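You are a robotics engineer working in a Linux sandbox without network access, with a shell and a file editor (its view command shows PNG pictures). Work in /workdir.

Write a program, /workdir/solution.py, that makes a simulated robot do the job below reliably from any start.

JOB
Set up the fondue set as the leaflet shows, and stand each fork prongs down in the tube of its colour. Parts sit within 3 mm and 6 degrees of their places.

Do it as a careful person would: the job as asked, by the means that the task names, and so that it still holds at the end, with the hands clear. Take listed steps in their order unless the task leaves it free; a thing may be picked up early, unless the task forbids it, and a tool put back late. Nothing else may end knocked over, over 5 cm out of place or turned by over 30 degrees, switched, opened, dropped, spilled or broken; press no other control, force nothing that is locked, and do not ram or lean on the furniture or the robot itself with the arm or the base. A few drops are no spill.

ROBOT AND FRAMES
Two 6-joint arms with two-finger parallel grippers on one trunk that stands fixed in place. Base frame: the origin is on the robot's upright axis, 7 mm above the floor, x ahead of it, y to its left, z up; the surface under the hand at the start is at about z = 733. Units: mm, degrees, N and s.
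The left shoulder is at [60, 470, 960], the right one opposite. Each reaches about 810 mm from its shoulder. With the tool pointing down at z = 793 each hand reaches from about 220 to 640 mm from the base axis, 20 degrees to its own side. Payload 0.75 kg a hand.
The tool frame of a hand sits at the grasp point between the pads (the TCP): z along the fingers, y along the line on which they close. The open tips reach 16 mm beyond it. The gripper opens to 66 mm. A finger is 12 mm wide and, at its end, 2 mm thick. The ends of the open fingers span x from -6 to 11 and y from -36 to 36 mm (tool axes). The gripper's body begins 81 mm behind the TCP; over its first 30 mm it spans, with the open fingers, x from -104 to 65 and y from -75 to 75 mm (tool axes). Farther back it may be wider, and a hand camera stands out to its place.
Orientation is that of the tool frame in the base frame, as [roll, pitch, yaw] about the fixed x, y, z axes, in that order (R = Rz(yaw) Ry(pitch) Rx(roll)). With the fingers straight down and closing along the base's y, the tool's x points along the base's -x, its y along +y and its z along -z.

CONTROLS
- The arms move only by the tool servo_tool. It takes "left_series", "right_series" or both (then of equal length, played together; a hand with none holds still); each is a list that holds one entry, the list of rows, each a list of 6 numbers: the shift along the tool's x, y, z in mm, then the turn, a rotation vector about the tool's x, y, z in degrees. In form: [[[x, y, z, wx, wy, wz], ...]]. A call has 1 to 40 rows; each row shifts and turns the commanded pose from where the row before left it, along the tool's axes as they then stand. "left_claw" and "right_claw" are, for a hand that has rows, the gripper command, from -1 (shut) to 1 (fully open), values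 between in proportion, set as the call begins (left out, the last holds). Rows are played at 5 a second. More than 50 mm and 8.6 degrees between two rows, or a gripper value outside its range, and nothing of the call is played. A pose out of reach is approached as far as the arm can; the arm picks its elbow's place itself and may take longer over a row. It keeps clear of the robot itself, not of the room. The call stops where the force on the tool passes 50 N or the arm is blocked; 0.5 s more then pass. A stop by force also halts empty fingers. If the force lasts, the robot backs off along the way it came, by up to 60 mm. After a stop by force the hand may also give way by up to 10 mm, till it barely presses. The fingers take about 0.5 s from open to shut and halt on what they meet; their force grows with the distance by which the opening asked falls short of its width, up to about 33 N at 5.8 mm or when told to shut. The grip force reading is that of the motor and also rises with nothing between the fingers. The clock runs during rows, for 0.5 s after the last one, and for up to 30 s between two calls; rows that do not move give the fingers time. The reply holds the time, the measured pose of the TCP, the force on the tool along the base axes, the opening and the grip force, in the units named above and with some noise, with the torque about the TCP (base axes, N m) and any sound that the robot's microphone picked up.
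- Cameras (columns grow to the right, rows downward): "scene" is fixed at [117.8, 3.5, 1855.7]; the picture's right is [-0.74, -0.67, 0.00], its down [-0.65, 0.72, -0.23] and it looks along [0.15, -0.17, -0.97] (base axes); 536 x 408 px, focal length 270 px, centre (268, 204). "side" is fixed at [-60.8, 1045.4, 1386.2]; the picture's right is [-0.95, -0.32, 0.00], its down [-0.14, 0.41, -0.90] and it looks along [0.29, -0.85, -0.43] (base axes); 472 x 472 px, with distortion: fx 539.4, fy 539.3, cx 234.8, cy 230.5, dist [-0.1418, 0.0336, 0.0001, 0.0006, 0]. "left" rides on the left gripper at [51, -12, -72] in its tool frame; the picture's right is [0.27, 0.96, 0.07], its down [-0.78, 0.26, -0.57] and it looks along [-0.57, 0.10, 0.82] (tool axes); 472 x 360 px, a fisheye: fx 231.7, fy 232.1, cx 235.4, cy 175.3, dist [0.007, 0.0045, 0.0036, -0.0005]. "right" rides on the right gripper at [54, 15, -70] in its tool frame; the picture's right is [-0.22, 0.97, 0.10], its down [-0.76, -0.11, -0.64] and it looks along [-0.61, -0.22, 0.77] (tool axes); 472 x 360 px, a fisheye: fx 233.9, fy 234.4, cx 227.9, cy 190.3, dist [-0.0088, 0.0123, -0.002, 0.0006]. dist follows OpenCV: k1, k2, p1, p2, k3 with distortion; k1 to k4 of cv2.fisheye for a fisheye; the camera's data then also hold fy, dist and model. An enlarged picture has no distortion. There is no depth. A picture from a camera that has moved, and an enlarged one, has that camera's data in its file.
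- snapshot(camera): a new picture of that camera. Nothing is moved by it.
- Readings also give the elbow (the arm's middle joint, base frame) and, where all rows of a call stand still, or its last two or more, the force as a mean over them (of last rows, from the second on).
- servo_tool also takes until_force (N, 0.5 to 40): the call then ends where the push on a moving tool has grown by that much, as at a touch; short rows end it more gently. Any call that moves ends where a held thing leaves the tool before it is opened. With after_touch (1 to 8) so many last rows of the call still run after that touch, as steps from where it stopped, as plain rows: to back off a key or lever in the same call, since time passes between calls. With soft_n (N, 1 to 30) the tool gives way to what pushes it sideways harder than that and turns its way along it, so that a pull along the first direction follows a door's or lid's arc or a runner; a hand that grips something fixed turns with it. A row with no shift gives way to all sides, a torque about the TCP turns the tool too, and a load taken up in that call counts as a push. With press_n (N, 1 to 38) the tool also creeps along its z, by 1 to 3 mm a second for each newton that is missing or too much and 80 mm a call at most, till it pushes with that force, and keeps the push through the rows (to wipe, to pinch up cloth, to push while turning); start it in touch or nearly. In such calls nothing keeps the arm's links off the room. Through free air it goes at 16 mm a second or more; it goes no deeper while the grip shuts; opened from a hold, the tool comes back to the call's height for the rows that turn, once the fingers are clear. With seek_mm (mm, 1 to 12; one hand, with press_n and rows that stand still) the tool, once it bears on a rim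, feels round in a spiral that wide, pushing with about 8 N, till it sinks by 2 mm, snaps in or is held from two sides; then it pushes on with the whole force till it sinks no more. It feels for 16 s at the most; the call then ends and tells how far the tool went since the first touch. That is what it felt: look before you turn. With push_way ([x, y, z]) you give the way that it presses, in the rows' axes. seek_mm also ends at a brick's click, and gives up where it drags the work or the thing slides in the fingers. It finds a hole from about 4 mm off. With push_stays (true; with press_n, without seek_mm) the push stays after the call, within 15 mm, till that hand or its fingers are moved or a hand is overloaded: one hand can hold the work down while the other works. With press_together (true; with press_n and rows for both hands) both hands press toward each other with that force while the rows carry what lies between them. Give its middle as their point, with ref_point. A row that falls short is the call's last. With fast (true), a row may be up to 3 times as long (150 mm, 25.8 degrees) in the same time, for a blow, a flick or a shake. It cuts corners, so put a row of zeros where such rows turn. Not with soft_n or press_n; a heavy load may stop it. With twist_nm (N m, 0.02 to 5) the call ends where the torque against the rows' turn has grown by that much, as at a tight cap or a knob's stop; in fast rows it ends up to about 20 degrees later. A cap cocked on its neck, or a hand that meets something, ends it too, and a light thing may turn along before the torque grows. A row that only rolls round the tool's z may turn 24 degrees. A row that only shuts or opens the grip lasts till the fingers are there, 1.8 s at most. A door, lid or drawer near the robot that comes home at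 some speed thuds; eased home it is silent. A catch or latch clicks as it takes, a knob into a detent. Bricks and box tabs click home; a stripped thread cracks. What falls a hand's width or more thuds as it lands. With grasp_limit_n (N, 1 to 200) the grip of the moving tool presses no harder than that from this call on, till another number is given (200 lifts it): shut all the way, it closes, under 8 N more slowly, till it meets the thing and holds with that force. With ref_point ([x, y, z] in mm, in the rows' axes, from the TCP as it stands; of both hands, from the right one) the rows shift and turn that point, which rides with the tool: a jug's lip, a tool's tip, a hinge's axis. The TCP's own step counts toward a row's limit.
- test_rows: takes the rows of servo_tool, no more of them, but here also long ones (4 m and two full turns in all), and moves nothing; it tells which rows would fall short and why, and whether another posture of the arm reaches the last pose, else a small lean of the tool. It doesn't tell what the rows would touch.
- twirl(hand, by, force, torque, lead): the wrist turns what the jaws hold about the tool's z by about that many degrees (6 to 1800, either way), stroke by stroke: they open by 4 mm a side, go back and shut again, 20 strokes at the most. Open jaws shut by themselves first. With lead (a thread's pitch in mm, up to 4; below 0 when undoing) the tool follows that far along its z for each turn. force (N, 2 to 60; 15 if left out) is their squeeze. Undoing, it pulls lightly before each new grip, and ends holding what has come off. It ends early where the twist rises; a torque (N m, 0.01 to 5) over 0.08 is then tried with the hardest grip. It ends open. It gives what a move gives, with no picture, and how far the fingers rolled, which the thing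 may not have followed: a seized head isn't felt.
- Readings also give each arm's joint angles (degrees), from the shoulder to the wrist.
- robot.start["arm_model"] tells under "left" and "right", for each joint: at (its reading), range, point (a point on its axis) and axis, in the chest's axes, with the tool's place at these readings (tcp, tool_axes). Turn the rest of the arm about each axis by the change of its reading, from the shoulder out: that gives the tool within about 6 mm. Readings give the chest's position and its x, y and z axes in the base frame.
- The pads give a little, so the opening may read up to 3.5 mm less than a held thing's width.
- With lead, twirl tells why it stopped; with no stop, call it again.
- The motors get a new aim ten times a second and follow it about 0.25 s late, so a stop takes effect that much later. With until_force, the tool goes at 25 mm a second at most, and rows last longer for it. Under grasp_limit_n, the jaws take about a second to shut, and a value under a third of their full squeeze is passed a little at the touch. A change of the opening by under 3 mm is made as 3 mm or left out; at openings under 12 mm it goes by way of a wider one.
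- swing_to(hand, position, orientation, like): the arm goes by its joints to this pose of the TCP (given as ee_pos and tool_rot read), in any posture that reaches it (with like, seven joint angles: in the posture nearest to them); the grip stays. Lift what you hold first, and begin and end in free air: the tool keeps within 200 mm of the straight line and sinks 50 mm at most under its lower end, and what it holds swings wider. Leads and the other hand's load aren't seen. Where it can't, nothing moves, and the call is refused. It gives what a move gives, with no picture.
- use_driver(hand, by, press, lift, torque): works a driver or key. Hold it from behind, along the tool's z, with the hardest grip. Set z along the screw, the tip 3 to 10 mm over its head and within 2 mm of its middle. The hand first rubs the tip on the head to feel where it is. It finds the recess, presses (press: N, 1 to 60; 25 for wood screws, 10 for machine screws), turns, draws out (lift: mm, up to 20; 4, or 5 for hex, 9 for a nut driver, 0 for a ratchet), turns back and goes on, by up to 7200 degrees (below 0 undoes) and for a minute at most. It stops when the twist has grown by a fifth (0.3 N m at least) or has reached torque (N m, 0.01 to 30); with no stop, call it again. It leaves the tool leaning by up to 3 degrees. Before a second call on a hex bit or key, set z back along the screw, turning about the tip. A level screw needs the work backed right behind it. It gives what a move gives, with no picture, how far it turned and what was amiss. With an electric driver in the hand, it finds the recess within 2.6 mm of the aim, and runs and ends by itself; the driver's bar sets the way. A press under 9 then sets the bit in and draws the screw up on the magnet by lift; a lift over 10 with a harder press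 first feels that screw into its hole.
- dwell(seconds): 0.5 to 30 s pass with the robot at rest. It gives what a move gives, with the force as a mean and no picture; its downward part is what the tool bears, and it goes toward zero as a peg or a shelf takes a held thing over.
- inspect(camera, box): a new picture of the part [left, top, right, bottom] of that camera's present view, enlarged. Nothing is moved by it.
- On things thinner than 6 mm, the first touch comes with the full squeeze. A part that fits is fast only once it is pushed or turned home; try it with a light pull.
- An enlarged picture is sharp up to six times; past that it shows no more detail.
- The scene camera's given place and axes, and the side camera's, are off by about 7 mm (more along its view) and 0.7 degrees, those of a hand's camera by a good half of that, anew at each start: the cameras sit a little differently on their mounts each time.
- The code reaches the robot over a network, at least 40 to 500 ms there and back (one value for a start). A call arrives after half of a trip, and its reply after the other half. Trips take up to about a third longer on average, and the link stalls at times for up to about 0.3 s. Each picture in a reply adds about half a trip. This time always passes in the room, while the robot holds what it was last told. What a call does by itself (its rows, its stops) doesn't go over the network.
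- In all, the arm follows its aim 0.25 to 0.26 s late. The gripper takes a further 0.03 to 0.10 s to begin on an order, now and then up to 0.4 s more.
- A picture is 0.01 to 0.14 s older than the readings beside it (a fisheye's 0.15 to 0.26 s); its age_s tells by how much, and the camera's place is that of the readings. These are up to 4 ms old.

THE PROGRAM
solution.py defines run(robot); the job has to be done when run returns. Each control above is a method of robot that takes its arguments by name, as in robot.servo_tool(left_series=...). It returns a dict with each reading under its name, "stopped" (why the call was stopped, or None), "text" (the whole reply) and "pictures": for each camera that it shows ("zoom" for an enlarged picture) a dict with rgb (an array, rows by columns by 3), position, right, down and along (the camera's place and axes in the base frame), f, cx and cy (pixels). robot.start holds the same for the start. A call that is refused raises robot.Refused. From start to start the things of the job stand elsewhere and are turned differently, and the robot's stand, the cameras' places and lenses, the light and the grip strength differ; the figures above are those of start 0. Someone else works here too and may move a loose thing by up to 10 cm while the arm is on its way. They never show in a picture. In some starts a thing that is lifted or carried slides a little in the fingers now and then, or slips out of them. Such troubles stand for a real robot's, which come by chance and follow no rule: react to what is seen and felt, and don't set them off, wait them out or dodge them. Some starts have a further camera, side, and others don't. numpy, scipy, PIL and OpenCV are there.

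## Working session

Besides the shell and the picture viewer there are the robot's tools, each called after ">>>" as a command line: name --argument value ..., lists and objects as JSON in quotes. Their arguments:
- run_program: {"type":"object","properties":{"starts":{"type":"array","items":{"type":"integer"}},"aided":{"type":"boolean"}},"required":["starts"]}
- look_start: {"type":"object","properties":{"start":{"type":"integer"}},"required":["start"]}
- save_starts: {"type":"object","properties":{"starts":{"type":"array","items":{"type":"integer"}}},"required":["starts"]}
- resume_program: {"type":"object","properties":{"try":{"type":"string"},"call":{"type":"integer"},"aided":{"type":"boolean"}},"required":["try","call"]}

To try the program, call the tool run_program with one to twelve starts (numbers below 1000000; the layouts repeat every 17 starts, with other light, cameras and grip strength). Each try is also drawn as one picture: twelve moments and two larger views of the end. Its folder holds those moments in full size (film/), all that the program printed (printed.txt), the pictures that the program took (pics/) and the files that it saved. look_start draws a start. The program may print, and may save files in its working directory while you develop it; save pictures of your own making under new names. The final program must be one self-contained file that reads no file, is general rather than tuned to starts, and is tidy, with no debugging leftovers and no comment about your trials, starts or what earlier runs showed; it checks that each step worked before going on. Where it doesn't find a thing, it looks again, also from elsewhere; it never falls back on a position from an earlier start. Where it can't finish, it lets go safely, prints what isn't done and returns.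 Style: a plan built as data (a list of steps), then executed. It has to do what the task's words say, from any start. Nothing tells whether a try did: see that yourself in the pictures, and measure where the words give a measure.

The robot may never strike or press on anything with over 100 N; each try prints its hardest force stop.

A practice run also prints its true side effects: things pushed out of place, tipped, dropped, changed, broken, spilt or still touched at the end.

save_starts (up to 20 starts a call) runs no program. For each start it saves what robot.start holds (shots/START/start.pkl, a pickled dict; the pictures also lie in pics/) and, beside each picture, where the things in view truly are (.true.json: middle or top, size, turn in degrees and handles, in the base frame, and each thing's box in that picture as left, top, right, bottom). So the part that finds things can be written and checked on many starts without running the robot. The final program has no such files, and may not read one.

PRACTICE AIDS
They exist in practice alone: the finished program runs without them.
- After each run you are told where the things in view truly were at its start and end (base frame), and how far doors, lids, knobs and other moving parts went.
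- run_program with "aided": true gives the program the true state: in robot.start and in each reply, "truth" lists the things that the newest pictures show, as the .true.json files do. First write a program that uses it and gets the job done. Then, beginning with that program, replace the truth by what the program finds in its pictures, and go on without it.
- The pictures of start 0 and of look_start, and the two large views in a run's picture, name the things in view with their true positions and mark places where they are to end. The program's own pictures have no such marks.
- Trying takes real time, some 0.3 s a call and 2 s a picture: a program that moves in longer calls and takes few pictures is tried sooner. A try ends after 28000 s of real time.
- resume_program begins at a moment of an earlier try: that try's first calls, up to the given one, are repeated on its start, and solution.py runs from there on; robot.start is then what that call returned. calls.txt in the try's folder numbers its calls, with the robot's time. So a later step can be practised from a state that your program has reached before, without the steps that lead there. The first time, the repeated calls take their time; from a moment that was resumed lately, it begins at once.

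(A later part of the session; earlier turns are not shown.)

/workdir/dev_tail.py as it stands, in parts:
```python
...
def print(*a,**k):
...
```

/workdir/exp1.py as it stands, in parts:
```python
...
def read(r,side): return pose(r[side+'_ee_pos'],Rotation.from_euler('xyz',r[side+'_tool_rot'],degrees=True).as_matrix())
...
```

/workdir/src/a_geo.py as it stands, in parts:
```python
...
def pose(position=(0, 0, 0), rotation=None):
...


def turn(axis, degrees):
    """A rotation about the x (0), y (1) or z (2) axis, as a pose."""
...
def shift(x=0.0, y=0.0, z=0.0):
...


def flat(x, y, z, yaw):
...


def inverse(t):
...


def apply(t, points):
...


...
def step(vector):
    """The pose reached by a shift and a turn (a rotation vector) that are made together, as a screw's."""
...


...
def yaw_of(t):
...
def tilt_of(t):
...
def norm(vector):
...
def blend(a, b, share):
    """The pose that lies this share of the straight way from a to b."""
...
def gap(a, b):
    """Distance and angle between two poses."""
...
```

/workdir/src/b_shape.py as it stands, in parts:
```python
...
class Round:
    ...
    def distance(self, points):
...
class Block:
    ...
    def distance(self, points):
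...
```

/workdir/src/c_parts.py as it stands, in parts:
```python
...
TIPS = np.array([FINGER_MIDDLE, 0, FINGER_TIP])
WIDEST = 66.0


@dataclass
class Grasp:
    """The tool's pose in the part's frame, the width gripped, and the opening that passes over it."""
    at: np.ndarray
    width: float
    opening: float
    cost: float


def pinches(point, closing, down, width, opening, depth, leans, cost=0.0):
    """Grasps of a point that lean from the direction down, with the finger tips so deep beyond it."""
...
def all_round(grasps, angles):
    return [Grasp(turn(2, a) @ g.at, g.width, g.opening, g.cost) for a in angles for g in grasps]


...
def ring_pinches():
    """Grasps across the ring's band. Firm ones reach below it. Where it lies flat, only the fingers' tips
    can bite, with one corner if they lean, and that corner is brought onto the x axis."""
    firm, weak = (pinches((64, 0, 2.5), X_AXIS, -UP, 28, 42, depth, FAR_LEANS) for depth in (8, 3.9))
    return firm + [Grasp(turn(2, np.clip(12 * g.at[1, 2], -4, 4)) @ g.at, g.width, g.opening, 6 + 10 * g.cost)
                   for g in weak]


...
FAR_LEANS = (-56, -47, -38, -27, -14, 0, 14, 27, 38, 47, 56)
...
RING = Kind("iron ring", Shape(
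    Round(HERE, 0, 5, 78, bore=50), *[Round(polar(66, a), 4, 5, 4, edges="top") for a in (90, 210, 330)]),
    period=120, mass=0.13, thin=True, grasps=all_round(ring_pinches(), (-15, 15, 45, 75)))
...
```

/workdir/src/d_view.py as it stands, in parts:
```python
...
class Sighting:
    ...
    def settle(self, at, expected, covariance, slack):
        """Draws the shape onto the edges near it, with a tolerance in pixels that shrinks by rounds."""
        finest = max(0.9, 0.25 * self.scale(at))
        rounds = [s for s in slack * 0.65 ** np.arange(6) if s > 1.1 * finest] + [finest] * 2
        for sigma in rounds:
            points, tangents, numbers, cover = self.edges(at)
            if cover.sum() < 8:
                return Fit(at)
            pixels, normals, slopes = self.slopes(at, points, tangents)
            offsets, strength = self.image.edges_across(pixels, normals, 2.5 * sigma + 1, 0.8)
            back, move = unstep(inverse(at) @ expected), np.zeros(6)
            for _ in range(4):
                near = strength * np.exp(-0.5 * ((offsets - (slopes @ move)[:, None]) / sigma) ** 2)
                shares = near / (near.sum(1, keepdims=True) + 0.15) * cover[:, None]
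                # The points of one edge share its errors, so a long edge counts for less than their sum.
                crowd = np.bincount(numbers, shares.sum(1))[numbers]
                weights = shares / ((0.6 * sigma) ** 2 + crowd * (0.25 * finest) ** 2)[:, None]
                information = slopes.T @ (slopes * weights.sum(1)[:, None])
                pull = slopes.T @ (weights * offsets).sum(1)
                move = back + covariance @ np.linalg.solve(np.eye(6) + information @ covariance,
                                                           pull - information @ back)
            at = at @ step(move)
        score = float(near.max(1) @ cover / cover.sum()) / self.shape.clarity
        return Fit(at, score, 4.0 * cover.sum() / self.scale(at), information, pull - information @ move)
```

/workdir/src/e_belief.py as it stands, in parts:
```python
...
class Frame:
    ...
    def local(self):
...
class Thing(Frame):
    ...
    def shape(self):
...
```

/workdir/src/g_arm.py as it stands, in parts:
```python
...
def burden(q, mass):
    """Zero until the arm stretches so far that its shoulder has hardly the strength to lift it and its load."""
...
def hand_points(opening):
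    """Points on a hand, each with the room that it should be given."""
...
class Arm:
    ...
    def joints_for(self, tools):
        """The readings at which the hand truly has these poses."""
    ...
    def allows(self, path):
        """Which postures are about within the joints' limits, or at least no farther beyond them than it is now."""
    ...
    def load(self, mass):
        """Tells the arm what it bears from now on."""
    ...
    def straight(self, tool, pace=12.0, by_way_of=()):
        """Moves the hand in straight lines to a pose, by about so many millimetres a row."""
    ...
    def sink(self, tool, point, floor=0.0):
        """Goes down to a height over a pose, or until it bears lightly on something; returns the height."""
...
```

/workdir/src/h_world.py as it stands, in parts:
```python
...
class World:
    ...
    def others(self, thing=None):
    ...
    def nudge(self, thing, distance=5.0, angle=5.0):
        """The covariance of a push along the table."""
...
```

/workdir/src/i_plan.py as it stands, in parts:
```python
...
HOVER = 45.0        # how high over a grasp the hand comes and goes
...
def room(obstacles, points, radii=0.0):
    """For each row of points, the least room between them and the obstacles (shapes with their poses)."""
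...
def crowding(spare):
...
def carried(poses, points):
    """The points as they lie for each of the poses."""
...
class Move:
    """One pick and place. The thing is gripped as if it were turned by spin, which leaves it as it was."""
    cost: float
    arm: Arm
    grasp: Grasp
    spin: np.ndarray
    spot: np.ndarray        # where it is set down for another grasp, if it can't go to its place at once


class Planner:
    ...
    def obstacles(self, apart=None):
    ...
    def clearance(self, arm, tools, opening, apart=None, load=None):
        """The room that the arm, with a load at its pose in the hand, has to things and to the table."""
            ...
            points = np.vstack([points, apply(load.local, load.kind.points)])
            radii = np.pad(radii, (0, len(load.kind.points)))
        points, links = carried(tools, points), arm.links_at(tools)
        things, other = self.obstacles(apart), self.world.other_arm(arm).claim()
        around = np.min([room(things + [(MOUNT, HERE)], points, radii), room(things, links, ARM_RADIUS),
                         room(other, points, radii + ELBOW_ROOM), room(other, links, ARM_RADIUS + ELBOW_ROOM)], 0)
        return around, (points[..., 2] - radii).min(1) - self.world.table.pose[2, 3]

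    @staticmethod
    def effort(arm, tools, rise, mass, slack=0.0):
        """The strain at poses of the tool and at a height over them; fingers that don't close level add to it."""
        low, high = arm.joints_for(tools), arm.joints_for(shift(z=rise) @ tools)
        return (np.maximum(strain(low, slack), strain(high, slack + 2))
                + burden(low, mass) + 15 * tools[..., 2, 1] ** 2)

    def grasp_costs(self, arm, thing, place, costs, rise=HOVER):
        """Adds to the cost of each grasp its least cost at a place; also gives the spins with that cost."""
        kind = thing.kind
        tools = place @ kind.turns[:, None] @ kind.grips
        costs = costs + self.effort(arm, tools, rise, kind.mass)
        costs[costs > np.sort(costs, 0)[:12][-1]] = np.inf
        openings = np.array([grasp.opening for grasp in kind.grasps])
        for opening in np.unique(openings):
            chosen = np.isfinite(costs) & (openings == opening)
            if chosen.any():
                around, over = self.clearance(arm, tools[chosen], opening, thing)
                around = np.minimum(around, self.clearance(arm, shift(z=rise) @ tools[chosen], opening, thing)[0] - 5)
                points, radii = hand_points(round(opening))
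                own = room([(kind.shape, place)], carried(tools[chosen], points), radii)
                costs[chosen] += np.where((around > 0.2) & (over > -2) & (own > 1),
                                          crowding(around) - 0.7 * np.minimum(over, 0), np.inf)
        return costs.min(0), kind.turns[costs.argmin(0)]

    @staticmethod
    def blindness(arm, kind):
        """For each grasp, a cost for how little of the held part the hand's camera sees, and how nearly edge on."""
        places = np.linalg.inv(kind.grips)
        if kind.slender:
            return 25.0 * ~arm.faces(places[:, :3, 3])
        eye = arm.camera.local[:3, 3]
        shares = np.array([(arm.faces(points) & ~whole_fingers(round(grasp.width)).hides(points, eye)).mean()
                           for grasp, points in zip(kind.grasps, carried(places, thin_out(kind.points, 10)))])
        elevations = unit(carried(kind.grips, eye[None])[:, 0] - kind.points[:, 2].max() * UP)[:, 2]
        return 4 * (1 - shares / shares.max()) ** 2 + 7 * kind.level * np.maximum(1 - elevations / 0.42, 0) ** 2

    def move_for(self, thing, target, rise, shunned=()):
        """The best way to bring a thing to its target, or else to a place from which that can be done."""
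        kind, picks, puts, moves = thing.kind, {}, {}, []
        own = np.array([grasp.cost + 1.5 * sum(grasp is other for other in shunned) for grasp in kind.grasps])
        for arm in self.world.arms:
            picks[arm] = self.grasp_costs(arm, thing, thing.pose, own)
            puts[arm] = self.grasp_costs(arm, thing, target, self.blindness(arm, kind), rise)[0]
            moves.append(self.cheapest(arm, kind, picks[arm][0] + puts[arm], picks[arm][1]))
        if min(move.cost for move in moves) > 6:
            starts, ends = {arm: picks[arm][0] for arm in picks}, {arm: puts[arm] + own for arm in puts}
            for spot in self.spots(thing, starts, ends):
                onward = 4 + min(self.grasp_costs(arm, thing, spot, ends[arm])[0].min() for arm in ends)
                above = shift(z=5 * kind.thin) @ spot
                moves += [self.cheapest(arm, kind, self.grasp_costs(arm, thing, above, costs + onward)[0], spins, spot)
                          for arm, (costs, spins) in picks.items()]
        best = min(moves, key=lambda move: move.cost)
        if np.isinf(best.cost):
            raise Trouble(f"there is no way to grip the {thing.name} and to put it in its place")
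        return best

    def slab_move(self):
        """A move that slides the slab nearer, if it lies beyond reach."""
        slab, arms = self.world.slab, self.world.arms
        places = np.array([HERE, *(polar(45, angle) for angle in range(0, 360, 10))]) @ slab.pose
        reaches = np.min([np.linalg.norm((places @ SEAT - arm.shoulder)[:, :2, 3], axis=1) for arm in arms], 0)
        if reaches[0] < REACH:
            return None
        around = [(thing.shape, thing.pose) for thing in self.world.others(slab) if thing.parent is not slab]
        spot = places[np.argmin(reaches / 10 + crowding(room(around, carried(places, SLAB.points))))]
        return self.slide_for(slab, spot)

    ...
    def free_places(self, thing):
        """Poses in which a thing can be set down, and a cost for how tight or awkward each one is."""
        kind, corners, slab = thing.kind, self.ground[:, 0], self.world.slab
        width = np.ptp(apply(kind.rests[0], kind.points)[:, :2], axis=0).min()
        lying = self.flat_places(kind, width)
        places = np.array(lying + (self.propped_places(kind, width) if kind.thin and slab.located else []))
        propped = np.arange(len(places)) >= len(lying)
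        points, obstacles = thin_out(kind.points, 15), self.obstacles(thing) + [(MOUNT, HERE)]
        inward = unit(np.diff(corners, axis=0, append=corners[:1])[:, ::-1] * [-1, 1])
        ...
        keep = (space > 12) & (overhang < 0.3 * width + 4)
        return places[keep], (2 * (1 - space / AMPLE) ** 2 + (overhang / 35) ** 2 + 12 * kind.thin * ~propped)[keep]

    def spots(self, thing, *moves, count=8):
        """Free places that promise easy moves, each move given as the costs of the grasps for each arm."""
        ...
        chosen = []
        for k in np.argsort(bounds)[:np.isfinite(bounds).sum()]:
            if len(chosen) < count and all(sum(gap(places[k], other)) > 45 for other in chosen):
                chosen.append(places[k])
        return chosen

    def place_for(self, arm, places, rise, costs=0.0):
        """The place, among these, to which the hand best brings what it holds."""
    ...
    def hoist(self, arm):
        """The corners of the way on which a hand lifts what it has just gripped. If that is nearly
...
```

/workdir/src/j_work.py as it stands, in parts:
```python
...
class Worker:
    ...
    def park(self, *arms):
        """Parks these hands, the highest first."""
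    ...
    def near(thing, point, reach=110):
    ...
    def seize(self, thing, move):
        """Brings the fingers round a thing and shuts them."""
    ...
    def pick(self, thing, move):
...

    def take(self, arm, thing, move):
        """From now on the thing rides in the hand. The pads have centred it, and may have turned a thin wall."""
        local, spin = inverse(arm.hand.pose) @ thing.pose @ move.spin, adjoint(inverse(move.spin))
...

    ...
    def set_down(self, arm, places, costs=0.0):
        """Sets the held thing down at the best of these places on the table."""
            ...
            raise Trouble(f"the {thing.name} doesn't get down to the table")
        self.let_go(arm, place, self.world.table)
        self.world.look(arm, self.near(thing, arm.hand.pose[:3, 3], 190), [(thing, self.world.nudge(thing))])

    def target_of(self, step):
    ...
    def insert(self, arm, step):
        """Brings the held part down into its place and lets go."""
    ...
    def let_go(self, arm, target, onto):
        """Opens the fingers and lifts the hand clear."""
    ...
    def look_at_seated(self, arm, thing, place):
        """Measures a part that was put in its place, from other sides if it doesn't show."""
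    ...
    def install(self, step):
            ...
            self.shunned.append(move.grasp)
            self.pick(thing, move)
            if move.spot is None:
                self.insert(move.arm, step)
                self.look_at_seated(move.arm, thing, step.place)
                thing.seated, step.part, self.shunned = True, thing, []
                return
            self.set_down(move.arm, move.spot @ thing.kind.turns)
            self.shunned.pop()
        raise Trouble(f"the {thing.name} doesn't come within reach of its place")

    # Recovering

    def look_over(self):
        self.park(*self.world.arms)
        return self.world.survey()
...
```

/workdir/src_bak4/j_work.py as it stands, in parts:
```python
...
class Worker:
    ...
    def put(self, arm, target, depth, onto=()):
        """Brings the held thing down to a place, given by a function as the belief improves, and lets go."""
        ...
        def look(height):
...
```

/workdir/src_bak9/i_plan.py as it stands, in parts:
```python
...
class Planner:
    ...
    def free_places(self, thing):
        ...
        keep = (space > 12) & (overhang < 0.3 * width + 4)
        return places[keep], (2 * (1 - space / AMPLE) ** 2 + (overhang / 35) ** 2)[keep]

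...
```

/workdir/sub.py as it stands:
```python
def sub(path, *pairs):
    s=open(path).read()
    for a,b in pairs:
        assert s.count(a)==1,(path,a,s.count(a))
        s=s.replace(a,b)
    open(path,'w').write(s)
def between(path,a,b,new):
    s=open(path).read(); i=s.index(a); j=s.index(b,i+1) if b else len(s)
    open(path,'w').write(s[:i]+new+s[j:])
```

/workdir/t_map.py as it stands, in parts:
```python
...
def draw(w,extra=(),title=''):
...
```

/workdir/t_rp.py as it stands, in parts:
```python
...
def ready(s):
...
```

>>> run_program --starts '[46,50]' --aided true

```text
start 46: the program ran to its end; ended at 805 s after 540 calls; force stops 1, the hardest at 53 N; side effects: none; picture: runs/040_start46/film.png
truly, at the start (base frame, mm): slate slab middle [593.0, -117.0, 782.0], turned -89.0 degrees; burner cup middle [368.0, -137.0, 749.0], turned 144.0 degrees; fuel paste tin middle [352.0, -282.0, 752.0], turned 106.0 degrees; burner cover middle [357.0, 0.0, 746.0], turned -82.0 degrees; stove leg middle [389.0, -476.0, 788.0], turned -102.0 degrees; stove leg middle [363.0, -509.0, 788.0], turned -85.0 degrees; stove leg middle [336.0, -542.0, 788.0], turned -9.0 degrees; iron ring middle [547.0, 158.0, 753.0], turned 125.0 degrees; small caquelon middle [565.0, -406.0, 772.0], turned -179.0 degrees; long fork middle [360.0, 208.0, 744.0], turned -94.0 degrees; long fork middle [407.0, 202.0, 744.0], turned -89.0 degrees; long fork middle [325.0, 198.0, 744.0], turned -89.0 degrees; long fork middle [445.0, 208.0, 744.0], turned -93.0 degrees; wooden rest middle [547.0, 160.0, 744.0], turned -78.0 degrees; leg block middle [363.0, -509.0, 751.0], turned -128.0 degrees
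truly, at the end (base frame, mm): slate slab middle [593.0, -117.0, 782.0], turned -89.0 degrees; burner cup middle [566.0, -66.0, 766.0], turned -105.0 degrees; fuel paste tin middle [592.0, -73.0, 773.0], turned -105.0 degrees; burner cover middle [566.0, -80.0, 785.0], turned -74.0 degrees; stove leg middle [389.0, -476.0, 788.0], turned -102.0 degrees; stove leg middle [363.0, -509.0, 788.0], turned -85.0 degrees; stove leg middle [336.0, -542.0, 788.0], turned -9.0 degrees; iron ring middle [427.0, 59.0, 741.0], turned 86.0 degrees; small caquelon middle [565.0, -406.0, 772.0], turned -179.0 degrees; long fork middle [360.0, 208.0, 744.0], turned -94.0 degrees; long fork middle [410.0, 254.0, 744.0], turned -86.0 degrees; long fork middle [325.0, 198.0, 744.0], turned -89.0 degrees; long fork middle [453.0, 248.0, 744.0], turned -87.0 degrees; leg block middle [363.0, -509.0, 751.0], turned -128.0 degrees

start 50: the program ran to its end; ended at 1092 s after 708 calls; force stops 1, the hardest at 61 N; side effects: none; picture: runs/040_start50/film.png
truly, at the start (base frame, mm): slate slab middle [549.0, -128.0, 781.0], turned -108.0 degrees; burner cup middle [362.0, -114.0, 749.0], turned -102.0 degrees; fuel paste tin middle [321.0, -301.0, 752.0], turned -157.0 degrees; burner cover middle [378.0, 32.0, 745.0], turned 105.0 degrees; stove leg middle [336.0, -377.0, 787.0], turned -7.0 degrees; stove leg middle [332.0, -419.0, 787.0], turned 129.0 degrees; stove leg middle [327.0, -461.0, 787.0], turned -21.0 degrees; iron ring middle [617.0, 174.0, 752.0], turned 95.0 degrees; small caquelon middle [554.0, -388.0, 771.0], turned -28.0 degrees; long fork middle [319.0, 203.0, 744.0], turned 83.0 degrees; long fork middle [350.0, 212.0, 744.0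], turned -95.0 degrees; long fork middle [419.0, 212.0, 744.0], turned -85.0 degrees; long fork middle [471.0, 154.0, 744.0], turned 84.0 degrees; leg block middle [332.0, -419.0, 750.0], turned -96.0 degrees
truly, at the end (base frame, mm): slate slab middle [590.0, -94.0, 781.0], turned -109.0 degrees; burner cup middle [583.0, -36.0, 766.0], turned -124.0 degrees; fuel paste tin middle [605.0, -52.0, 773.0], turned -71.0 degrees; burner cover middle [577.0, -51.0, 784.0], turned -94.0 degrees; stove leg middle [336.0, -377.0, 787.0], turned -7.0 degrees; stove leg middle [332.0, -419.0, 787.0], turned 129.0 degrees; stove leg middle [327.0, -461.0, 787.0], turned -21.0 degrees; iron ring middle [428.0, 16.0, 740.0], turned 77.0 degrees; small caquelon middle [554.0, -388.0, 771.0], turned -28.0 degrees; long fork middle [319.0, 203.0, 744.0], turned 83.0 degrees; long fork middle [350.0, 212.0, 744.0], turned -95.0 degrees; long fork middle [419.0, 212.0, 744.0], turned -85.0 degrees; long fork middle [476.0, 199.0, 744.0], turned 99.0 degrees; leg block middle [332.0, -419.0, 750.0], turned -96.0 degrees
```

```bash
cd /workdir && grep -h -E "RES|Error" runs/040*/log.txt | cut -c1-200
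```

```text
  449 #292 RES right 0 0 0 T h 1.5 1.3 1.5 3/0/26.0 7/4/26.0 13/8/26.0 18/12/26.0 18/12/26.0 18/12/26.0
  476 #315 RES right 0 0 6 L h 1.3 1.1 1.1 3/0/26.0 5/2/26.0 SLIP
  508 #338 RES right 0 4 6 L h 1.4 1.4 1.1 3/0/26.0 5/2/26.0 SLIP
  539 #359 RES right 0 -4 6 L h 1.5 1.5 1.1 3/0/26.0 4/1/26.0 SLIP
  566 #378 RES right 0 0 14 L h 0.8 0.9 0.8 3/0/26.0 4/1/26.0 SLIP
  606 #406 RES right 25 0 10 L h 1.5 1.3 1.4 3/0/25.7 4/1/25.7 SLIP
  671 #436 RES right 25 0 0 T h 1.4 1.2 1.2 3/0/26.0 7/3/25.7 12/7/25.7 18/12/25.7 17/11/25.7 17/11/25.7
  702 #461 RES right 0 2 10 L h 1.1 1.0 0.8 3/0/26.0 3/0/26.5 SLIP
  730 #483 RES right 0 -2 10 L h 1.4 1.6 1.4 3/0/26.0 3/1/26.0 SLIP
  733 #485 RES 45 0 10 L none
  757 #507 RES right 0 0 0 L h 1.3 1.3 1.3 3/0/26.0 4/1/26.0 SLIP
  744 #454 RES right 0 0 0 T h 1.5 1.5 1.6 2/0/26.0 7/3/26.0 12/7/26.0 17/11/26.0 18/12/26.0 18/12/26.0
  774 #478 RES right 0 0 6 L h 1.1 1.1 1.0 2/0/26.0 6/3/26.0 15/10/26.2 SLIP
  804 #502 RES right 0 4 6 L h 1.8 1.7 1.2 2/0/26.1 3/1/26.0 13/8/26.0 SLIP
  834 #523 RES right 0 -4 6 L h 1.8 1.7 1.3 2/0/26.1 4/1/26.0 SLIP
  866 #548 RES right 0 0 14 L h 1.5 1.2 1.3 2/0/26.0 4/1/26.0 5/2/26.2 SLIP
  898 #572 RES right 25 0 10 L h 1.3 1.3 1.5 2/0/26.0 4/1/25.9 13/8/26.0 SLIP
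  953 #601 RES right 25 0 0 T h 1.4 1.3 1.3 2/0/25.9 7/3/25.9 12/7/25.9 17/11/25.9 18/12/25.9 18/12/25.9
  985 #625 RES right 0 2 10 L h 1.6 1.2 1.1 2/0/26.3 5/2/26.2 3/1/26.3 SLIP
 1020 #652 RES right 0 -2 10 L h 1.6 1.6 1.4 2/0/26.0 3/0/26.0 SLIP
 1023 #654 RES 45 0 10 L none
 1050 #675 RES right 0 0 0 L h 1.2 1.2 1.2 2/0/26.0 4/1/26.0 11/6/26.1 SLIP
```

```bash
cd /workdir && cat src/a_geo.py | sed -n 1,123p | grep -v '^$' | head -110; cat t_rq.py | cut -c1-260
```

```text
"""Sets up the fondue set as its leaflet shows and stands the forks in their tubes.
Every part is a small solid model. The edges of these models are fitted to the pictures, and one
filter keeps the poses of the parts together with the errors of the cameras and of the arms.
"""
import contextlib
import functools
import itertools
import math
from dataclasses import dataclass, field
import cv2
import numpy as np
from scipy.spatial.transform import Rotation
# ---------------------------------------------------------------------------
# Poses: 4 x 4 matrices, millimetres and degrees
# ---------------------------------------------------------------------------
UP = np.array([0.0, 0.0, 1.0])
def pose(position=(0, 0, 0), rotation=None):
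    result = np.eye(4)
    result[:3, 3] = position
    if rotation is not None:
        result[:3, :3] = rotation
    return result
def turn(axis, degrees):
    """A rotation about the x (0), y (1) or z (2) axis, as a pose."""
    c, s = math.cos(math.radians(degrees)), math.sin(math.radians(degrees))
    i, j = (axis + 1) % 3, (axis + 2) % 3
    result = np.eye(4)
    result[i, i], result[i, j], result[j, i], result[j, j] = c, -s, s, c
    return result
def shift(x=0.0, y=0.0, z=0.0):
    return pose((x, y, z))
def flat(x, y, z, yaw):
    return shift(x, y, z) @ turn(2, yaw)
def inverse(t):
    return pose(-t[:3, :3].T @ t[:3, 3], t[:3, :3].T)
def apply(t, points):
    return np.asarray(points, float) @ t[:3, :3].T + t[:3, 3]
def from_rotvec(degrees):
    return cv2.Rodrigues(np.radians(np.asarray(degrees, float)))[0]
def to_rotvec(rotation):
    return np.degrees(Rotation.from_matrix(rotation[:3, :3]).as_rotvec())
def step(vector):
    """The pose reached by a shift and a turn (a rotation vector) that are made together, as a screw's."""
    half = from_rotvec(vector[3:] / 2)
    return pose(half @ vector[:3], half @ half)
def unstep(t):
    rotvec = to_rotvec(t)
    return np.r_[t[:3, 3] @ from_rotvec(rotvec / 2), rotvec]
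def adjoint(t):
    """Carries a small step along the axes of t into the frame in which t is given."""
    result = np.zeros((6, 6))
    result[:3, :3] = result[3:, 3:] = t[:3, :3]
    result[:3, 3:] = np.radians(np.cross(t[:3, 3], t[:3, :3].T).T)
    return result
def loose(sigma, about=np.eye(4)):
    """The covariance of a pose that may be off by these amounts along and round the axes of about."""
    root = adjoint(about) * np.asarray(sigma, float)
    return root @ root.T
def yaw_of(t):
    return math.degrees(math.atan2(t[1, 0], t[0, 0]))
def tilt_of(t):
    return math.degrees(math.acos(np.clip(t[2, 2], -1, 1)))
def wrap(degrees, period=360.0):
    return (degrees + period / 2) % period - period / 2
def unit(vectors):
    vectors = np.asarray(vectors, float)
    return vectors / np.maximum(np.linalg.norm(vectors, axis=-1, keepdims=True), 1e-9)
def norm(vector):
    return float(np.linalg.norm(vector))
def blend(a, b, share):
    """The pose that lies this share of the straight way from a to b."""
    rotation = a[:3, :3] @ from_rotvec(share * to_rotvec(a[:3, :3].T @ b[:3, :3]))
    return pose(a[:3, 3] + share * (b[:3, 3] - a[:3, 3]), rotation)
def gap(a, b):
    """Distance and angle between two poses."""
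    return norm(a[:3, 3] - b[:3, 3]), norm(to_rotvec(a[:3, :3].T @ b[:3, :3]))
def polar(radius, degrees, z=0.0):
    return shift(radius * math.cos(math.radians(degrees)), radius * math.sin(math.radians(degrees)), z)
exec(open('t_rp.py').read().split("if __name__=='__main__':\n  ims")[0])
ims=[]
for s in map(int,sys.argv[2:]):
    w,P,st=ready(s); th=w.ring; line=''; ex=[]; t0=time.time(); base=th.local
    for _ in range(3):
        m=P.move_for(th,w.slab.pose@st.place,34); k=[g is m.grasp for g in RING.grasps].index(True); a=m.arm
        t1=th.pose@m.spin@m.grasp.at
        a.held=th; th.put(a.hand,inverse(m.grasp.at),np.zeros((6,6))); a.opening=28
        tg=P.place_for(a,(m.spot if m.spot is not None else w.slab.pose@st.place)@RING.turns,35); a.held=None
        line+=' %s%.0f %s%d [%.1f %.1f]%s'%(a.side[0],m.cost,'DS'[k%44>=22],FAR_LEANS[k%11],burden(a.joints_for(t1),.13),burden(a.joints_for(tg@m.grasp.at),.13),'' if m.spot is None else ' >P' if tilt_of(m.spot)>2 else ' >F')
        if m.spot is None: break
        th.put(w.table,inverse(w.table.pose)@tg,np.zeros((6,6))); ex.append(tg)
    th.put(w.table,base,np.zeros((6,6)))
    print(s,line,'t%.0f'%(time.time()-t0),flush=True); ims.append(draw(w,ex,str(s)))
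while len(ims)%2: ims.append(ims[0]*0)
cv2.imwrite(sys.argv[1],np.vstack([np.hstack(ims[i:i+2]) for i in range(0,len(ims),2)]))
```

```bash
cd /workdir && python3 - <<'P'
from sub import sub
sub('src/c_parts.py',('''    opening: float
    cost: float

''','''    opening: float
    cost: float
    firm: bool = True

'''),
('''    return [Grasp(turn(2, a) @ g.at, g.width, g.opening, g.cost) for a in angles for g in grasps]''',
'''    return [replace(grasp, at=turn(2, angle) @ grasp.at) for angle in angles for grasp in grasps]'''),
('''    return firm + [Grasp(turn(2, np.clip(12 * g.at[1, 2], -4, 4)) @ g.at, g.width, g.opening, 6 + 10 * g.cost)
                   for g in weak]
''','''    return firm + [replace(g, at=turn(2, np.clip(12 * g.at[1, 2], -4, 4)) @ g.at, cost=RISKY + 10 * g.cost, firm=False)
                   for g in weak]
'''),
('''WIDEST = 66.0
''','''WIDEST = 66.0
RISKY = 20.0        # the cost of lifting a thing that may well slip
'''))
sub('src/a_geo.py',('import dataclass, field','import dataclass, field, replace'))
sub('src/i_plan.py',('''    spot: np.ndarray        # where it is set down for another grasp, if it can't go to its place at once
''','''    spot: np.ndarray        # where it is set down for another grasp, if it can't go to its place at once
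    dragged: bool = False   # whether one side of it stays on the table
'''),
('''            for spot in self.spots(thing, starts, ends):
''','''            lies_flat = kind.thin and thing.parent is self.world.table and thing.local[2, 3] < 4
            for spot in self.spots(thing, (starts, ends), 32 if lies_flat else 8):
'''),
('''                          for arm, (costs, spins) in picks.items()]
''','''                          for arm, (costs, spins) in picks.items()]
                if lies_flat and tilt_of(spot) > 3:
                    moves += filter(None, (self.drag_to(arm, thing, spot, own + onward - RISKY) for arm in picks))
'''),
('''    def slab_move(self):
''','''    @staticmethod
    def drag_way(kind, grasp, start, end):
        """The tool's poses when it has raised the gripped side of a flat, round thing, and when it has dragged it."""
        x, y, _ = apply(grasp.at, TIPS)
        hinge = turn(2, math.degrees(math.atan2(y, x))) @ shift(kind.points[:, 0].min())
        raised = hinge @ turn(1, -12) @ inverse(hinge) @ grasp.at
        return [flat(*place[:2, 3], start[2, 3], yaw_of(place)) @ raised for place in (start, end)]

    def drag_to(self, arm, thing, spot, costs):
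        """The best way, if there is one, to drag a thing to a spot where its gripped side is propped up."""
        kind = thing.kind
        firsts, lasts = (place @ kind.turns[:, None] @ kind.grips for place in (thing.pose, spot))
        heights = lasts[..., 2, :3] @ TIPS + lasts[..., 2, 3]
        suits = (heights > heights.max() - 1) & [not grasp.firm for grasp in kind.grasps]
        ways = lasts - firsts[:, None]
        costs = (np.where(suits, costs + self.effort(arm, lasts, HOVER, 0), np.inf)
                 + self.effort(arm, firsts, HOVER, kind.mass / 2)[:, None]
                 + np.linalg.norm(ways[..., 3], axis=-1) / 80 + 2 * np.linalg.norm(ways[..., 1], axis=-1) ** 2)
        for index in np.argsort(costs, None)[:min(8, np.isfinite(costs).sum())]:
            first, last, k = np.unravel_index(index, costs.shape)
            grasp, end = kind.grasps[k], spot @ kind.turns[last]
            way = self.drag_way(kind, grasp, thing.pose @ kind.turns[first], end)
            tools = np.array([firsts[first, k], *(blend(*way, share) for share in np.linspace(0, 1, 16))])
            spare = min(self.clearance(arm, np.array([*tools, lasts[last, k]]), grasp.opening, thing)[0].min(),
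                        room(self.obstacles(thing), carried(tools[2:] @ inverse(grasp.at), kind.points[::4])).min())
            if spare > 2 and arm.allows(arm.joints_for(tools)).all():
                return Move(costs[first, last, k] + crowding(spare), arm, grasp, kind.turns[first], end, True)
        return None

    def slab_move(self):
'''),
('''(overhang / 35) ** 2 + 12 * kind.thin * ~propped)[keep]''','''(overhang / 35) ** 2)[keep]'''),
('''    def spots(self, thing, *moves, count=8):''','''    def spots(self, thing, moves, count):'''),
('''        for k in np.argsort(bounds)[:np.isfinite(bounds).sum()]:
            if len(chosen) < count and all(sum(gap(places[k], other)) > 45 for other in chosen):
                chosen.append(places[k])
''','''        while len(chosen) < count and np.isfinite(bounds).any():
            chosen.append(places[bounds.argmin()])
            ways = places - chosen[-1]
            bounds[np.linalg.norm(ways[..., 3], axis=1) + 41 * np.linalg.norm(ways[..., :3], axis=(1, 2)) < 45] = np.inf
'''))
sub('src/j_work.py',('''    def take(self, arm, thing, move):
''','''    def drag(self, thing, move):
        """Raises one side of a thing that lies flat, and drags it to where that side is propped up."""
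        arm = move.arm
        self.seize(thing, move)
        raised, over = self.planner.drag_way(thing.kind, move.grasp, arm.hand.pose @ inverse(move.grasp.at), move.spot)
        self.take(arm, thing, move)
        arm.load(thing.kind.mass / 2)
        arm.straight(over, 6, [raised])
        arm.sink(move.spot @ move.grasp.at, TIPS)
        self.leave(arm, move.spot)

    def take(self, arm, thing, move):
'''),
('''        self.let_go(arm, place, self.world.table)
        self.world.look(arm, self.near(thing, arm.hand.pose[:3, 3], 190), [(thing, self.world.nudge(thing))])
''','''        self.leave(arm, place)

    def leave(self, arm, place):
        """Lets go of a thing that has been set down, and measures how it has settled."""
        thing = arm.held
        self.let_go(arm, place, self.world.table)
        self.world.look(arm, self.near(thing, arm.hand.pose[:3, 3], 190), [(thing, self.world.nudge(thing))])
'''))
P
./build.sh; cat dev.py | head -20; cat t_rp.py | cut -c1-250 | head -24
```

```text
2460 solution.py
import glob,pickle,sys,time,json
for f in sorted(glob.glob('/workdir/src/*.py')): exec(compile(open(f).read(),f,'exec'))
from montage import montage
np.set_printoptions(precision=2,suppress=True,linewidth=200)
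exec(open('/workdir/devtools.py').read())
exec(open('t_map.py').read().split("if __name__=='__main__':\n    ims")[0])
np.set_printoptions(linewidth=200,precision=1,suppress=True)
def ready(s):
    w=world_of(s); P=Planner(w); P.mark_ground(); S=w.slab.pose
    for st in make_plan(w,dict(zip(COLOURS,TUBES))):
        th=next(p for p in st.parts if not p.seated)
        if th.kind is RING: return w,P,st
        th.seated=True; th.put(w.slab,st.place,np.zeros((6,6)))
if __name__=='__main__':
  ims=[]
  for s in map(int,sys.argv[1:]):
    w,P,st=ready(s); th=w.ring; own=np.array([g.cost for g in RING.grasps]); R,L=w.arms
    c=P.grasp_costs(L,th,th.pose,own)[0]
    print(s,'pick'); print(c.reshape(4,2,22)[:,0])
    print('blind',P.blindness(L,RING).reshape(4,2,22)[0,0])
    for a in w.arms: print('put',a.side,P.grasp_costs(a,th,w.slab.pose@st.place,P.blindness(a,RING),34)[0].reshape(4,2,22)[:,0].min(0))
    pl,co=P.free_places(th); pr=np.array([tilt_of(p)>2 for p in pl]); print(len(pl),pr.sum(),co[pr].min())
    ims.append(draw(w,pl[pr][::12],str(s)))
  while len(ims)%2: ims.append(ims[0]*0)
  cv2.imwrite('/tmp/map.png',np.vstack([np.hstack(ims[i:i+2]) for i in range(0,len(ims),2)]))
```

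```bash
cd /workdir && python3 - <<'P'
from sub import sub
sub('src/j_work.py',('''            self.pick(thing, move)
            if move.spot is None:
                self.insert(move.arm, step)
                self.look_at_seated(move.arm, thing, step.place)
                thing.seated, step.part, self.shunned = True, thing, []
                return
            self.set_down(move.arm, move.spot @ thing.kind.turns)
            self.shunned.pop()
''','''            if move.spot is None:
                self.pick(thing, move)
                self.insert(move.arm, step)
                self.look_at_seated(move.arm, thing, step.place)
                thing.seated, step.part, self.shunned = True, thing, []
                return
            if move.dragged:
                self.drag(thing, move)
            else:
                self.pick(thing, move)
                self.set_down(move.arm, move.spot @ thing.kind.turns)
            self.shunned.pop()
'''),('''        for _ in range(3):
            self.park(*self.world.arms)''','''        for _ in range(4):
            self.park(*self.world.arms)'''))
P
cat > t_rq.py <<'P'
exec(open('t_rp.py').read().split("if __name__=='__main__':\n  ims")[0])
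def chain_of(w,P,st):
    th=w.ring; line=''; ex=[]; base=th.local
    for _ in range(4):
        try: m=P.move_for(th,w.slab.pose@st.place,34)
        except Trouble: line+=' NONE'; break
        k=[g is m.grasp for g in RING.grasps].index(True); a=m.arm
        t1=th.pose@m.spin@m.grasp.at
        a.held=th; th.put(a.hand,inverse(m.grasp.at),np.zeros((6,6))); a.opening=28; q0=a.joints; a.joints=a.joints_for(t1); h=P.hoist(a); a.joints=q0
        tg=m.spot if m.dragged else P.place_for(a,(m.spot if m.spot is not None else w.slab.pose@st.place)@RING.turns,35); a.held=None
        line+=' %s%.0f %s%d%s [%.1f %.1f]%s'%(a.side[0],m.cost,'T' if m.dragged else 'DS'[k%44>=22],FAR_LEANS[k%11],'' if len(h)==1 else ' H%.0f'%gap(h[0],h[1])[0],burden(a.joints_for(t1),.13),burden(a.joints_for(tg@m.grasp.at),.13),'' if m.spot is None else ' >P' if tilt_of(m.spot)>2 else ' >F')
        if m.spot is None: break
        th.put(w.table,inverse(w.table.pose)@tg,np.zeros((6,6))); ex.append(tg)
    th.put(w.table,base,np.zeros((6,6)))
    return line,ex
if __name__=='__main__':
  ims=[]
  for s in map(int,sys.argv[2:]):
    w,P,st=ready(s); t0=time.time(); line,ex=chain_of(w,P,st)
    print(s,line,'t%.0f'%(time.time()-t0),flush=True); ims.append(draw(w,ex,str(s)))
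  while len(ims)%2: ims.append(ims[0]*0)
  cv2.imwrite(sys.argv[1],np.vstack([np.hstack(ims[i:i+2]) for i in range(0,len(ims),2)]))
P
(OMP_NUM_THREADS=1 python3 t_rq.py /tmp/m1.png 0 1 2 3 4 5 6 8 9 11 13 > /tmp/a.txt 2>&1 &  OMP_NUM_THREADS=1 python3 t_rq.py /tmp/m2.png 7 10 12 14 15 16 > /tmp/b.txt 2>&1; wait); cat /tmp/a.txt /tmp/b.txt
```

```text
0  l5 D0 [0.0 0.2] >P r1 D0 [0.0 0.0] t5
1  l7 D-27 [0.0 0.1] >P r2 D27 [0.0 1.1] t3
2  l7 D0 [0.0 0.0] >P r3 D-38 [0.0 0.4] t3
3  l33 D0 [0.0 0.0] >F r19 T-38 [0.0 0.0] >P r2 D38 [0.0 0.3] t7
4  l8 D27 [0.3 0.0] >P r1 D-27 [0.4 0.0] t4
5  l16 D38 [1.1 13.5] t2
6  l8 D-38 [1.8 1.4] t2
8  l16 D-38 [0.0 13.2] t2
9  l8 D38 [1.4 0.1] >P r1 D-14 [0.0 0.0] t3
11  l45 D0 [0.0 0.0] >F r40 S38 [0.0 8.1] t5
13  l44 D-38 [3.8 0.2] >F r29 S0 [0.0 0.0] >P r4 D-38 [0.0 1.4] t8
7  l51 D38 [7.0 1.5] >F r34 S0 [0.0 0.0] >P r9 D-38 [0.0 6.8] t7
10  l38 D-38 [2.5 0.0] >F r30 S27 [0.1 3.9] t7
12  l35 D-14 [0.0 0.2] >F r30 S27 [0.0 4.2] t7
14  l39 D-14 [0.0 0.3] >F r31 S0 [0.0 0.0] >P r6 D-38 [0.0 3.7] t10
15  l12 D38 [0.0 4.8] t2
16  l32 D27 [2.4 0.0] >F r25 S14 [0.2 2.3] t12
```

```bash
cd /workdir && python3 - <<'P'
from sub import sub
sub('src/i_plan.py',('''(overhang / 35) ** 2)[keep]''','''(overhang / 35) ** 2 + RISKY * kind.thin * ~propped)[keep]'''))
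P
(OMP_NUM_THREADS=1 python3 t_rq.py /tmp/m1.png 0 1 2 3 4 5 6 8 9 11 13 > /tmp/a.txt 2>&1 &  OMP_NUM_THREADS=1 python3 t_rq.py /tmp/m2.png 7 10 12 14 15 16 > /tmp/b.txt 2>&1; wait); cat /tmp/a.txt /tmp/b.txt
```

```text
0  l5 D0 [0.0 0.2] >P r1 D0 [0.0 0.0] t6
1  l7 D-27 [0.0 0.1] >P r2 D27 [0.0 1.1] t3
2  l7 D0 [0.0 0.0] >P r3 D-38 [0.0 0.4] t3
3  l6 D-14 [0.0 0.0] >P r2 D38 [0.0 0.3] t2
4  l8 D27 [0.3 0.0] >P r1 D-27 [0.4 0.0] t4
5  l6 D0 [0.1 0.0] >P r1 D27 [0.2 0.0] t4
6  l8 D-38 [1.8 1.4] t2
8  l8 D0 [0.0 0.0] >P r4 D-38 [0.0 1.5] t3
9  l8 D38 [1.4 0.1] >P r1 D-14 [0.0 0.0] t4
11  l23 D-14 [0.0 0.1] >P r18 D-38 [1.6 13.6] t4
13  l28 D-38 [3.8 10.8] >P r4 D-38 [0.0 1.4] t2
7  l51 D38 [7.0 1.5] >F r34 S0 [0.0 0.0] >P r9 D-38 [0.0 6.8] t8
10  l38 D-38 [2.5 0.0] >F r29 S0 [0.0 0.0] >P r4 D-38 [0.0 1.2] t8
12  l9 D-14 [0.0 0.1] >P r4 D-38 [0.0 2.3] t2
14  l39 D-14 [0.0 0.3] >F r31 S0 [0.0 0.0] >P r6 D-38 [0.0 3.7] t10
15  l12 D38 [0.0 4.8] t2
16  l15 D38 [1.9 4.3] >P r2 D27 [0.0 0.2] t3
```

View /tmp/m2.png

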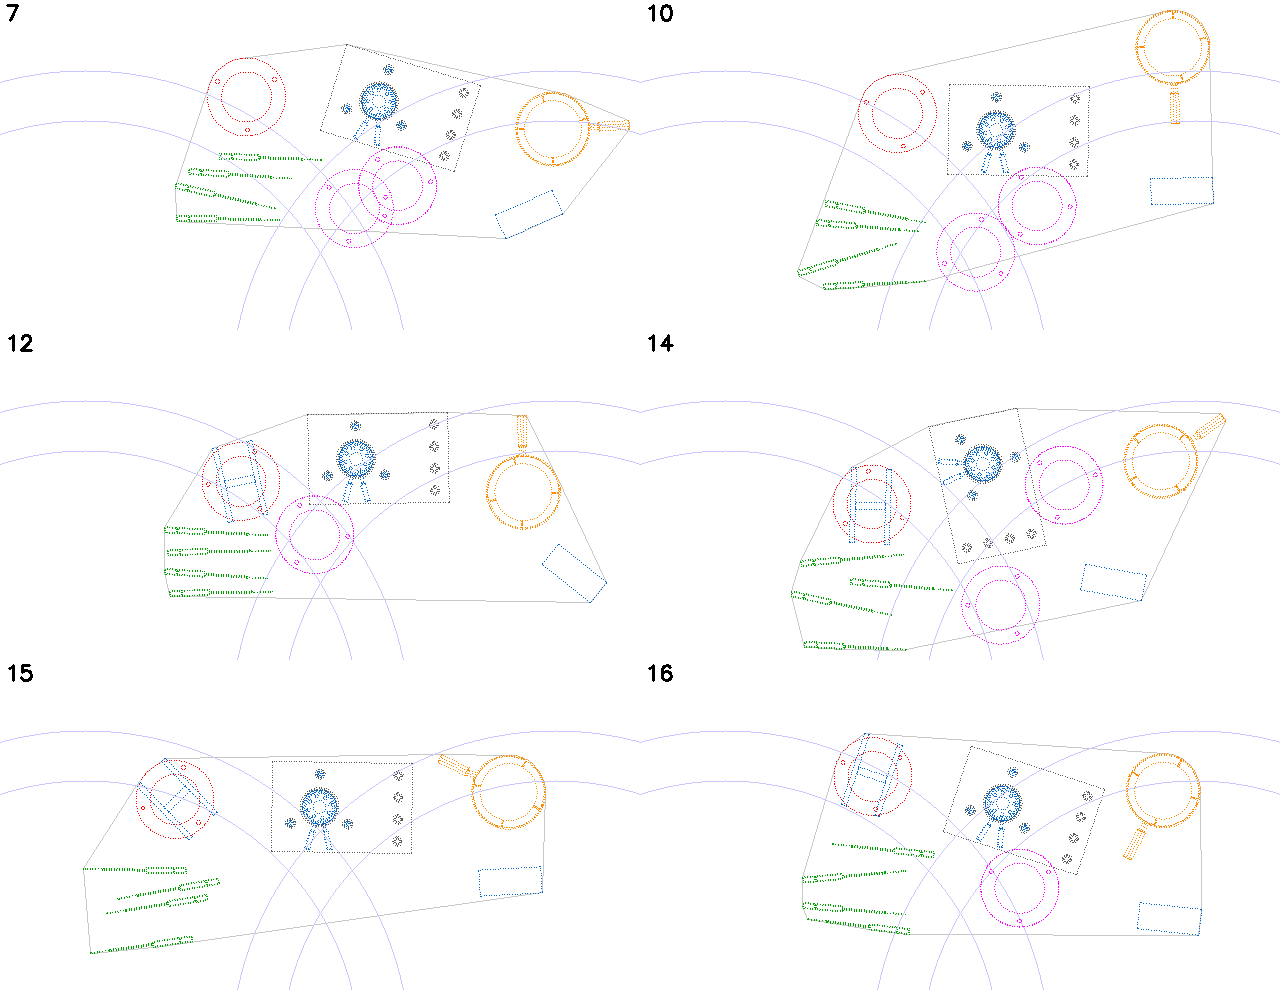

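```bash
cd /workdir && sed -i 's/h=P.hoist(a); a.joints=q0/a.mass=.13; h=P.hoist(a); a.mass=0; a.joints=q0/' t_rq.py && cat > t_dr.py <<'P'
exec(open('t_rq.py').read().split("if __name__=='__main__':\n  ims=[]\n  for s in map(int,sys.argv[2")[0])
for s in map(int,sys.argv[1:]):
    w,P,st=ready(s); line,ex=chain_of(w,P,st); th=w.ring; th.put(w.table,inverse(w.table.pose)@ex[0],np.zeros((6,6)))
    old=P.drag_to; cl=P.clearance; _room=room
    def dt(arm,thing,spot,costs):
        global room
        rec=[]
        def c2(*a,**k): r=cl(*a,**k); rec.append('h%.0f@%d'%(r[0].min(),r[0].argmin())); return r
        def r2(o,p,radii=None):
            if radii is not None: return _room(o,p,radii)
            r=_room(o,p); rec.append('r%.0f@%d'%(r.min(),r.argmin())); return r
        P.clearance=c2; room=r2; m=old(arm,thing,spot,costs); P.clearance=cl; room=_room
        if rec: print(s,arm.side[0],spot[:2,3].round(),'onw %.0f'%costs.min(),m and round(m.cost),' '.join(rec[:8]))
        return m
    P.drag_to=dt; P.move_for(th,w.slab.pose@st.place,34)
P
python3 t_dr.py 7 10 14 | awk 'NR%2==0' | cut -c1-120
```

```text
7 r [ 479. -155.] onw -7 None h-12@0 r11@14 h-8@12 r11@14 h-8@16 r11@14 h-8@17 r11@14
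10 r [ 438. -164.] onw -10 None h-8@17 r11@14 h-8@13 r11@14 h-7@17 r11@14 h-8@16 r11@14
10 r [ 436. -274.] onw -11 None h-8@15 r14@13 h-8@15 r14@13 h-8@14 r14@13 h-7@14 r14@13
14 r [ 550. -206.] onw 15 None h-8@11 r-5@3 h-14@0 r-7@2 h-23@0 r-5@3 h-8@13 r-1@3
14 r [ 530. -210.] onw -5 None h-8@11 r-5@3 h-23@0 r-5@3 h-14@0 r-7@2 h-13@0 r-7@2
14 r [ 559. -204.] onw 16 None h-18@0 r-6@2 h-48@0 r-6@2 h-42@0 r-4@3 h-8@10 r-4@3
```

```bash
cd /workdir && python3 - <<'P'
from sub import sub
sub('t_dr.py',("""rec.append('h%.0f@%d'%(r[0].min(),r[0].argmin())); return r""","""t=a[1][r[0].argmin()]; pts,rad=hand_points(42); d=[(o.shape.distance(apply(inverse(o.pose)@t,pts))-rad,o) for o in w.others(th)]; dd,o=min(d,key=lambda e:e[0].min()); rec.append('h%.0f@%d %s %s z%s'%(r[0].min(),r[0].argmin(),o.name,pts[dd.argmin()].round(),a[1][0][:3,2])); return r"""))
P
python3 t_dr.py 7 10 | cut -c1-250
```

```text
7 r [ 476. -165.] onw -7 None h-8@15 slab [ 23. -43. -42.] z[ 0.4  0.3 -0.9] r12@14 h-8@16 slab [ 35.  -6. -73.] z[ 0.2  0.6 -0.8] r10@14 h-7@14 slab [-51.  14. -81.] z[ 0.2  0.6 -0.8] r10@14 h-8@16 slab [-22.  15. -76.] z[ 0.3  0.7 -0.7] r10@14
7 r [ 479. -155.] onw -7 None h-12@0 slab [-110.   28.  -81.] z[-0.1  0.6 -0.8] r11@14 h-8@12 slab [ 71. -18. -94.] z[-0.1  0.6 -0.8] r11@14 h-8@16 slab [ 12. -43. -42.] z[ 0.2  0.6 -0.8] r11@14 h-8@17 slab [  2.  45. -64.] z[ 0.2  0.6 -0.8] r11@14
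7 r [ 479. -155.] onw -6 None h-7@17 slab [ 28. -35. -64.] z[ 0.4  0.1 -0.9] r13@14 h-6@17 slab [-23.  35. -64.] z[ 0.4  0.1 -0.9] r13@14 h-8@16 slab [ 26. -44. -53.] z[ 0.6  0.1 -0.8] r13@14 h-8@16 slab [-22.  44. -53.] z[ 0.6  0.1 -0.8] r13@14
10 r [ 438. -164.] onw -10 None h-8@17 slab [ 35.  -6. -84.] z[-0.1  0.6 -0.8] r11@14 h-8@13 slab [-51.  28. -81.] z[-0.1  0.6 -0.8] r11@14 h-7@17 slab [ 12.  43. -42.] z[ 0.2  0.6 -0.8] r11@14 h-8@16 slab [  4. -43. -30.] z[ 0.2  0.6 -0.8] r11@14
10 r [ 438. -164.] onw -10 None h-7@17 slab [ 28. -25. -64.] z[ 0.4  0.1 -0.9] r13@14 h-7@17 slab [-23.  35. -64.] z[ 0.4  0.1 -0.9] r13@14 h-10@0 burner cover [-110.   28.  -96.] z[-0.3  0.4 -0.9] r13@14 h-7@17 slab [ 28. -25. -64.] z[-0.3  0.4 -0.9
10 r [ 436. -274.] onw -11 None h-8@15 slab [  4.  43. -30.] z[-0.1  0.4 -0.9] r14@13 h-8@15 slab [ -7. -38. -30.] z[-0.1  0.4 -0.9] r14@13 h-8@14 slab [ 10.  38. -30.] z[-0.1  0.6 -0.8] r14@13 h-7@14 slab [ -7. -43. -30.] z[-0.1  0.6 -0.8] r14@13
10 r [ 438. -154.] onw -12 None h-8@17 slab [ 28. -45. -64.] z[ 0.4  0.3 -0.9] r12@14 h-8@17 slab [-23.  35. -64.] z[ 0.4  0.3 -0.9] r12@14 h-8@13 slab [ 71. -30. -94.] z[ 0.2  0.6 -0.8] r10@14 h-7@16 slab [-36.   0. -81.] z[ 0.2  0.6 -0.8] r10@14
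```

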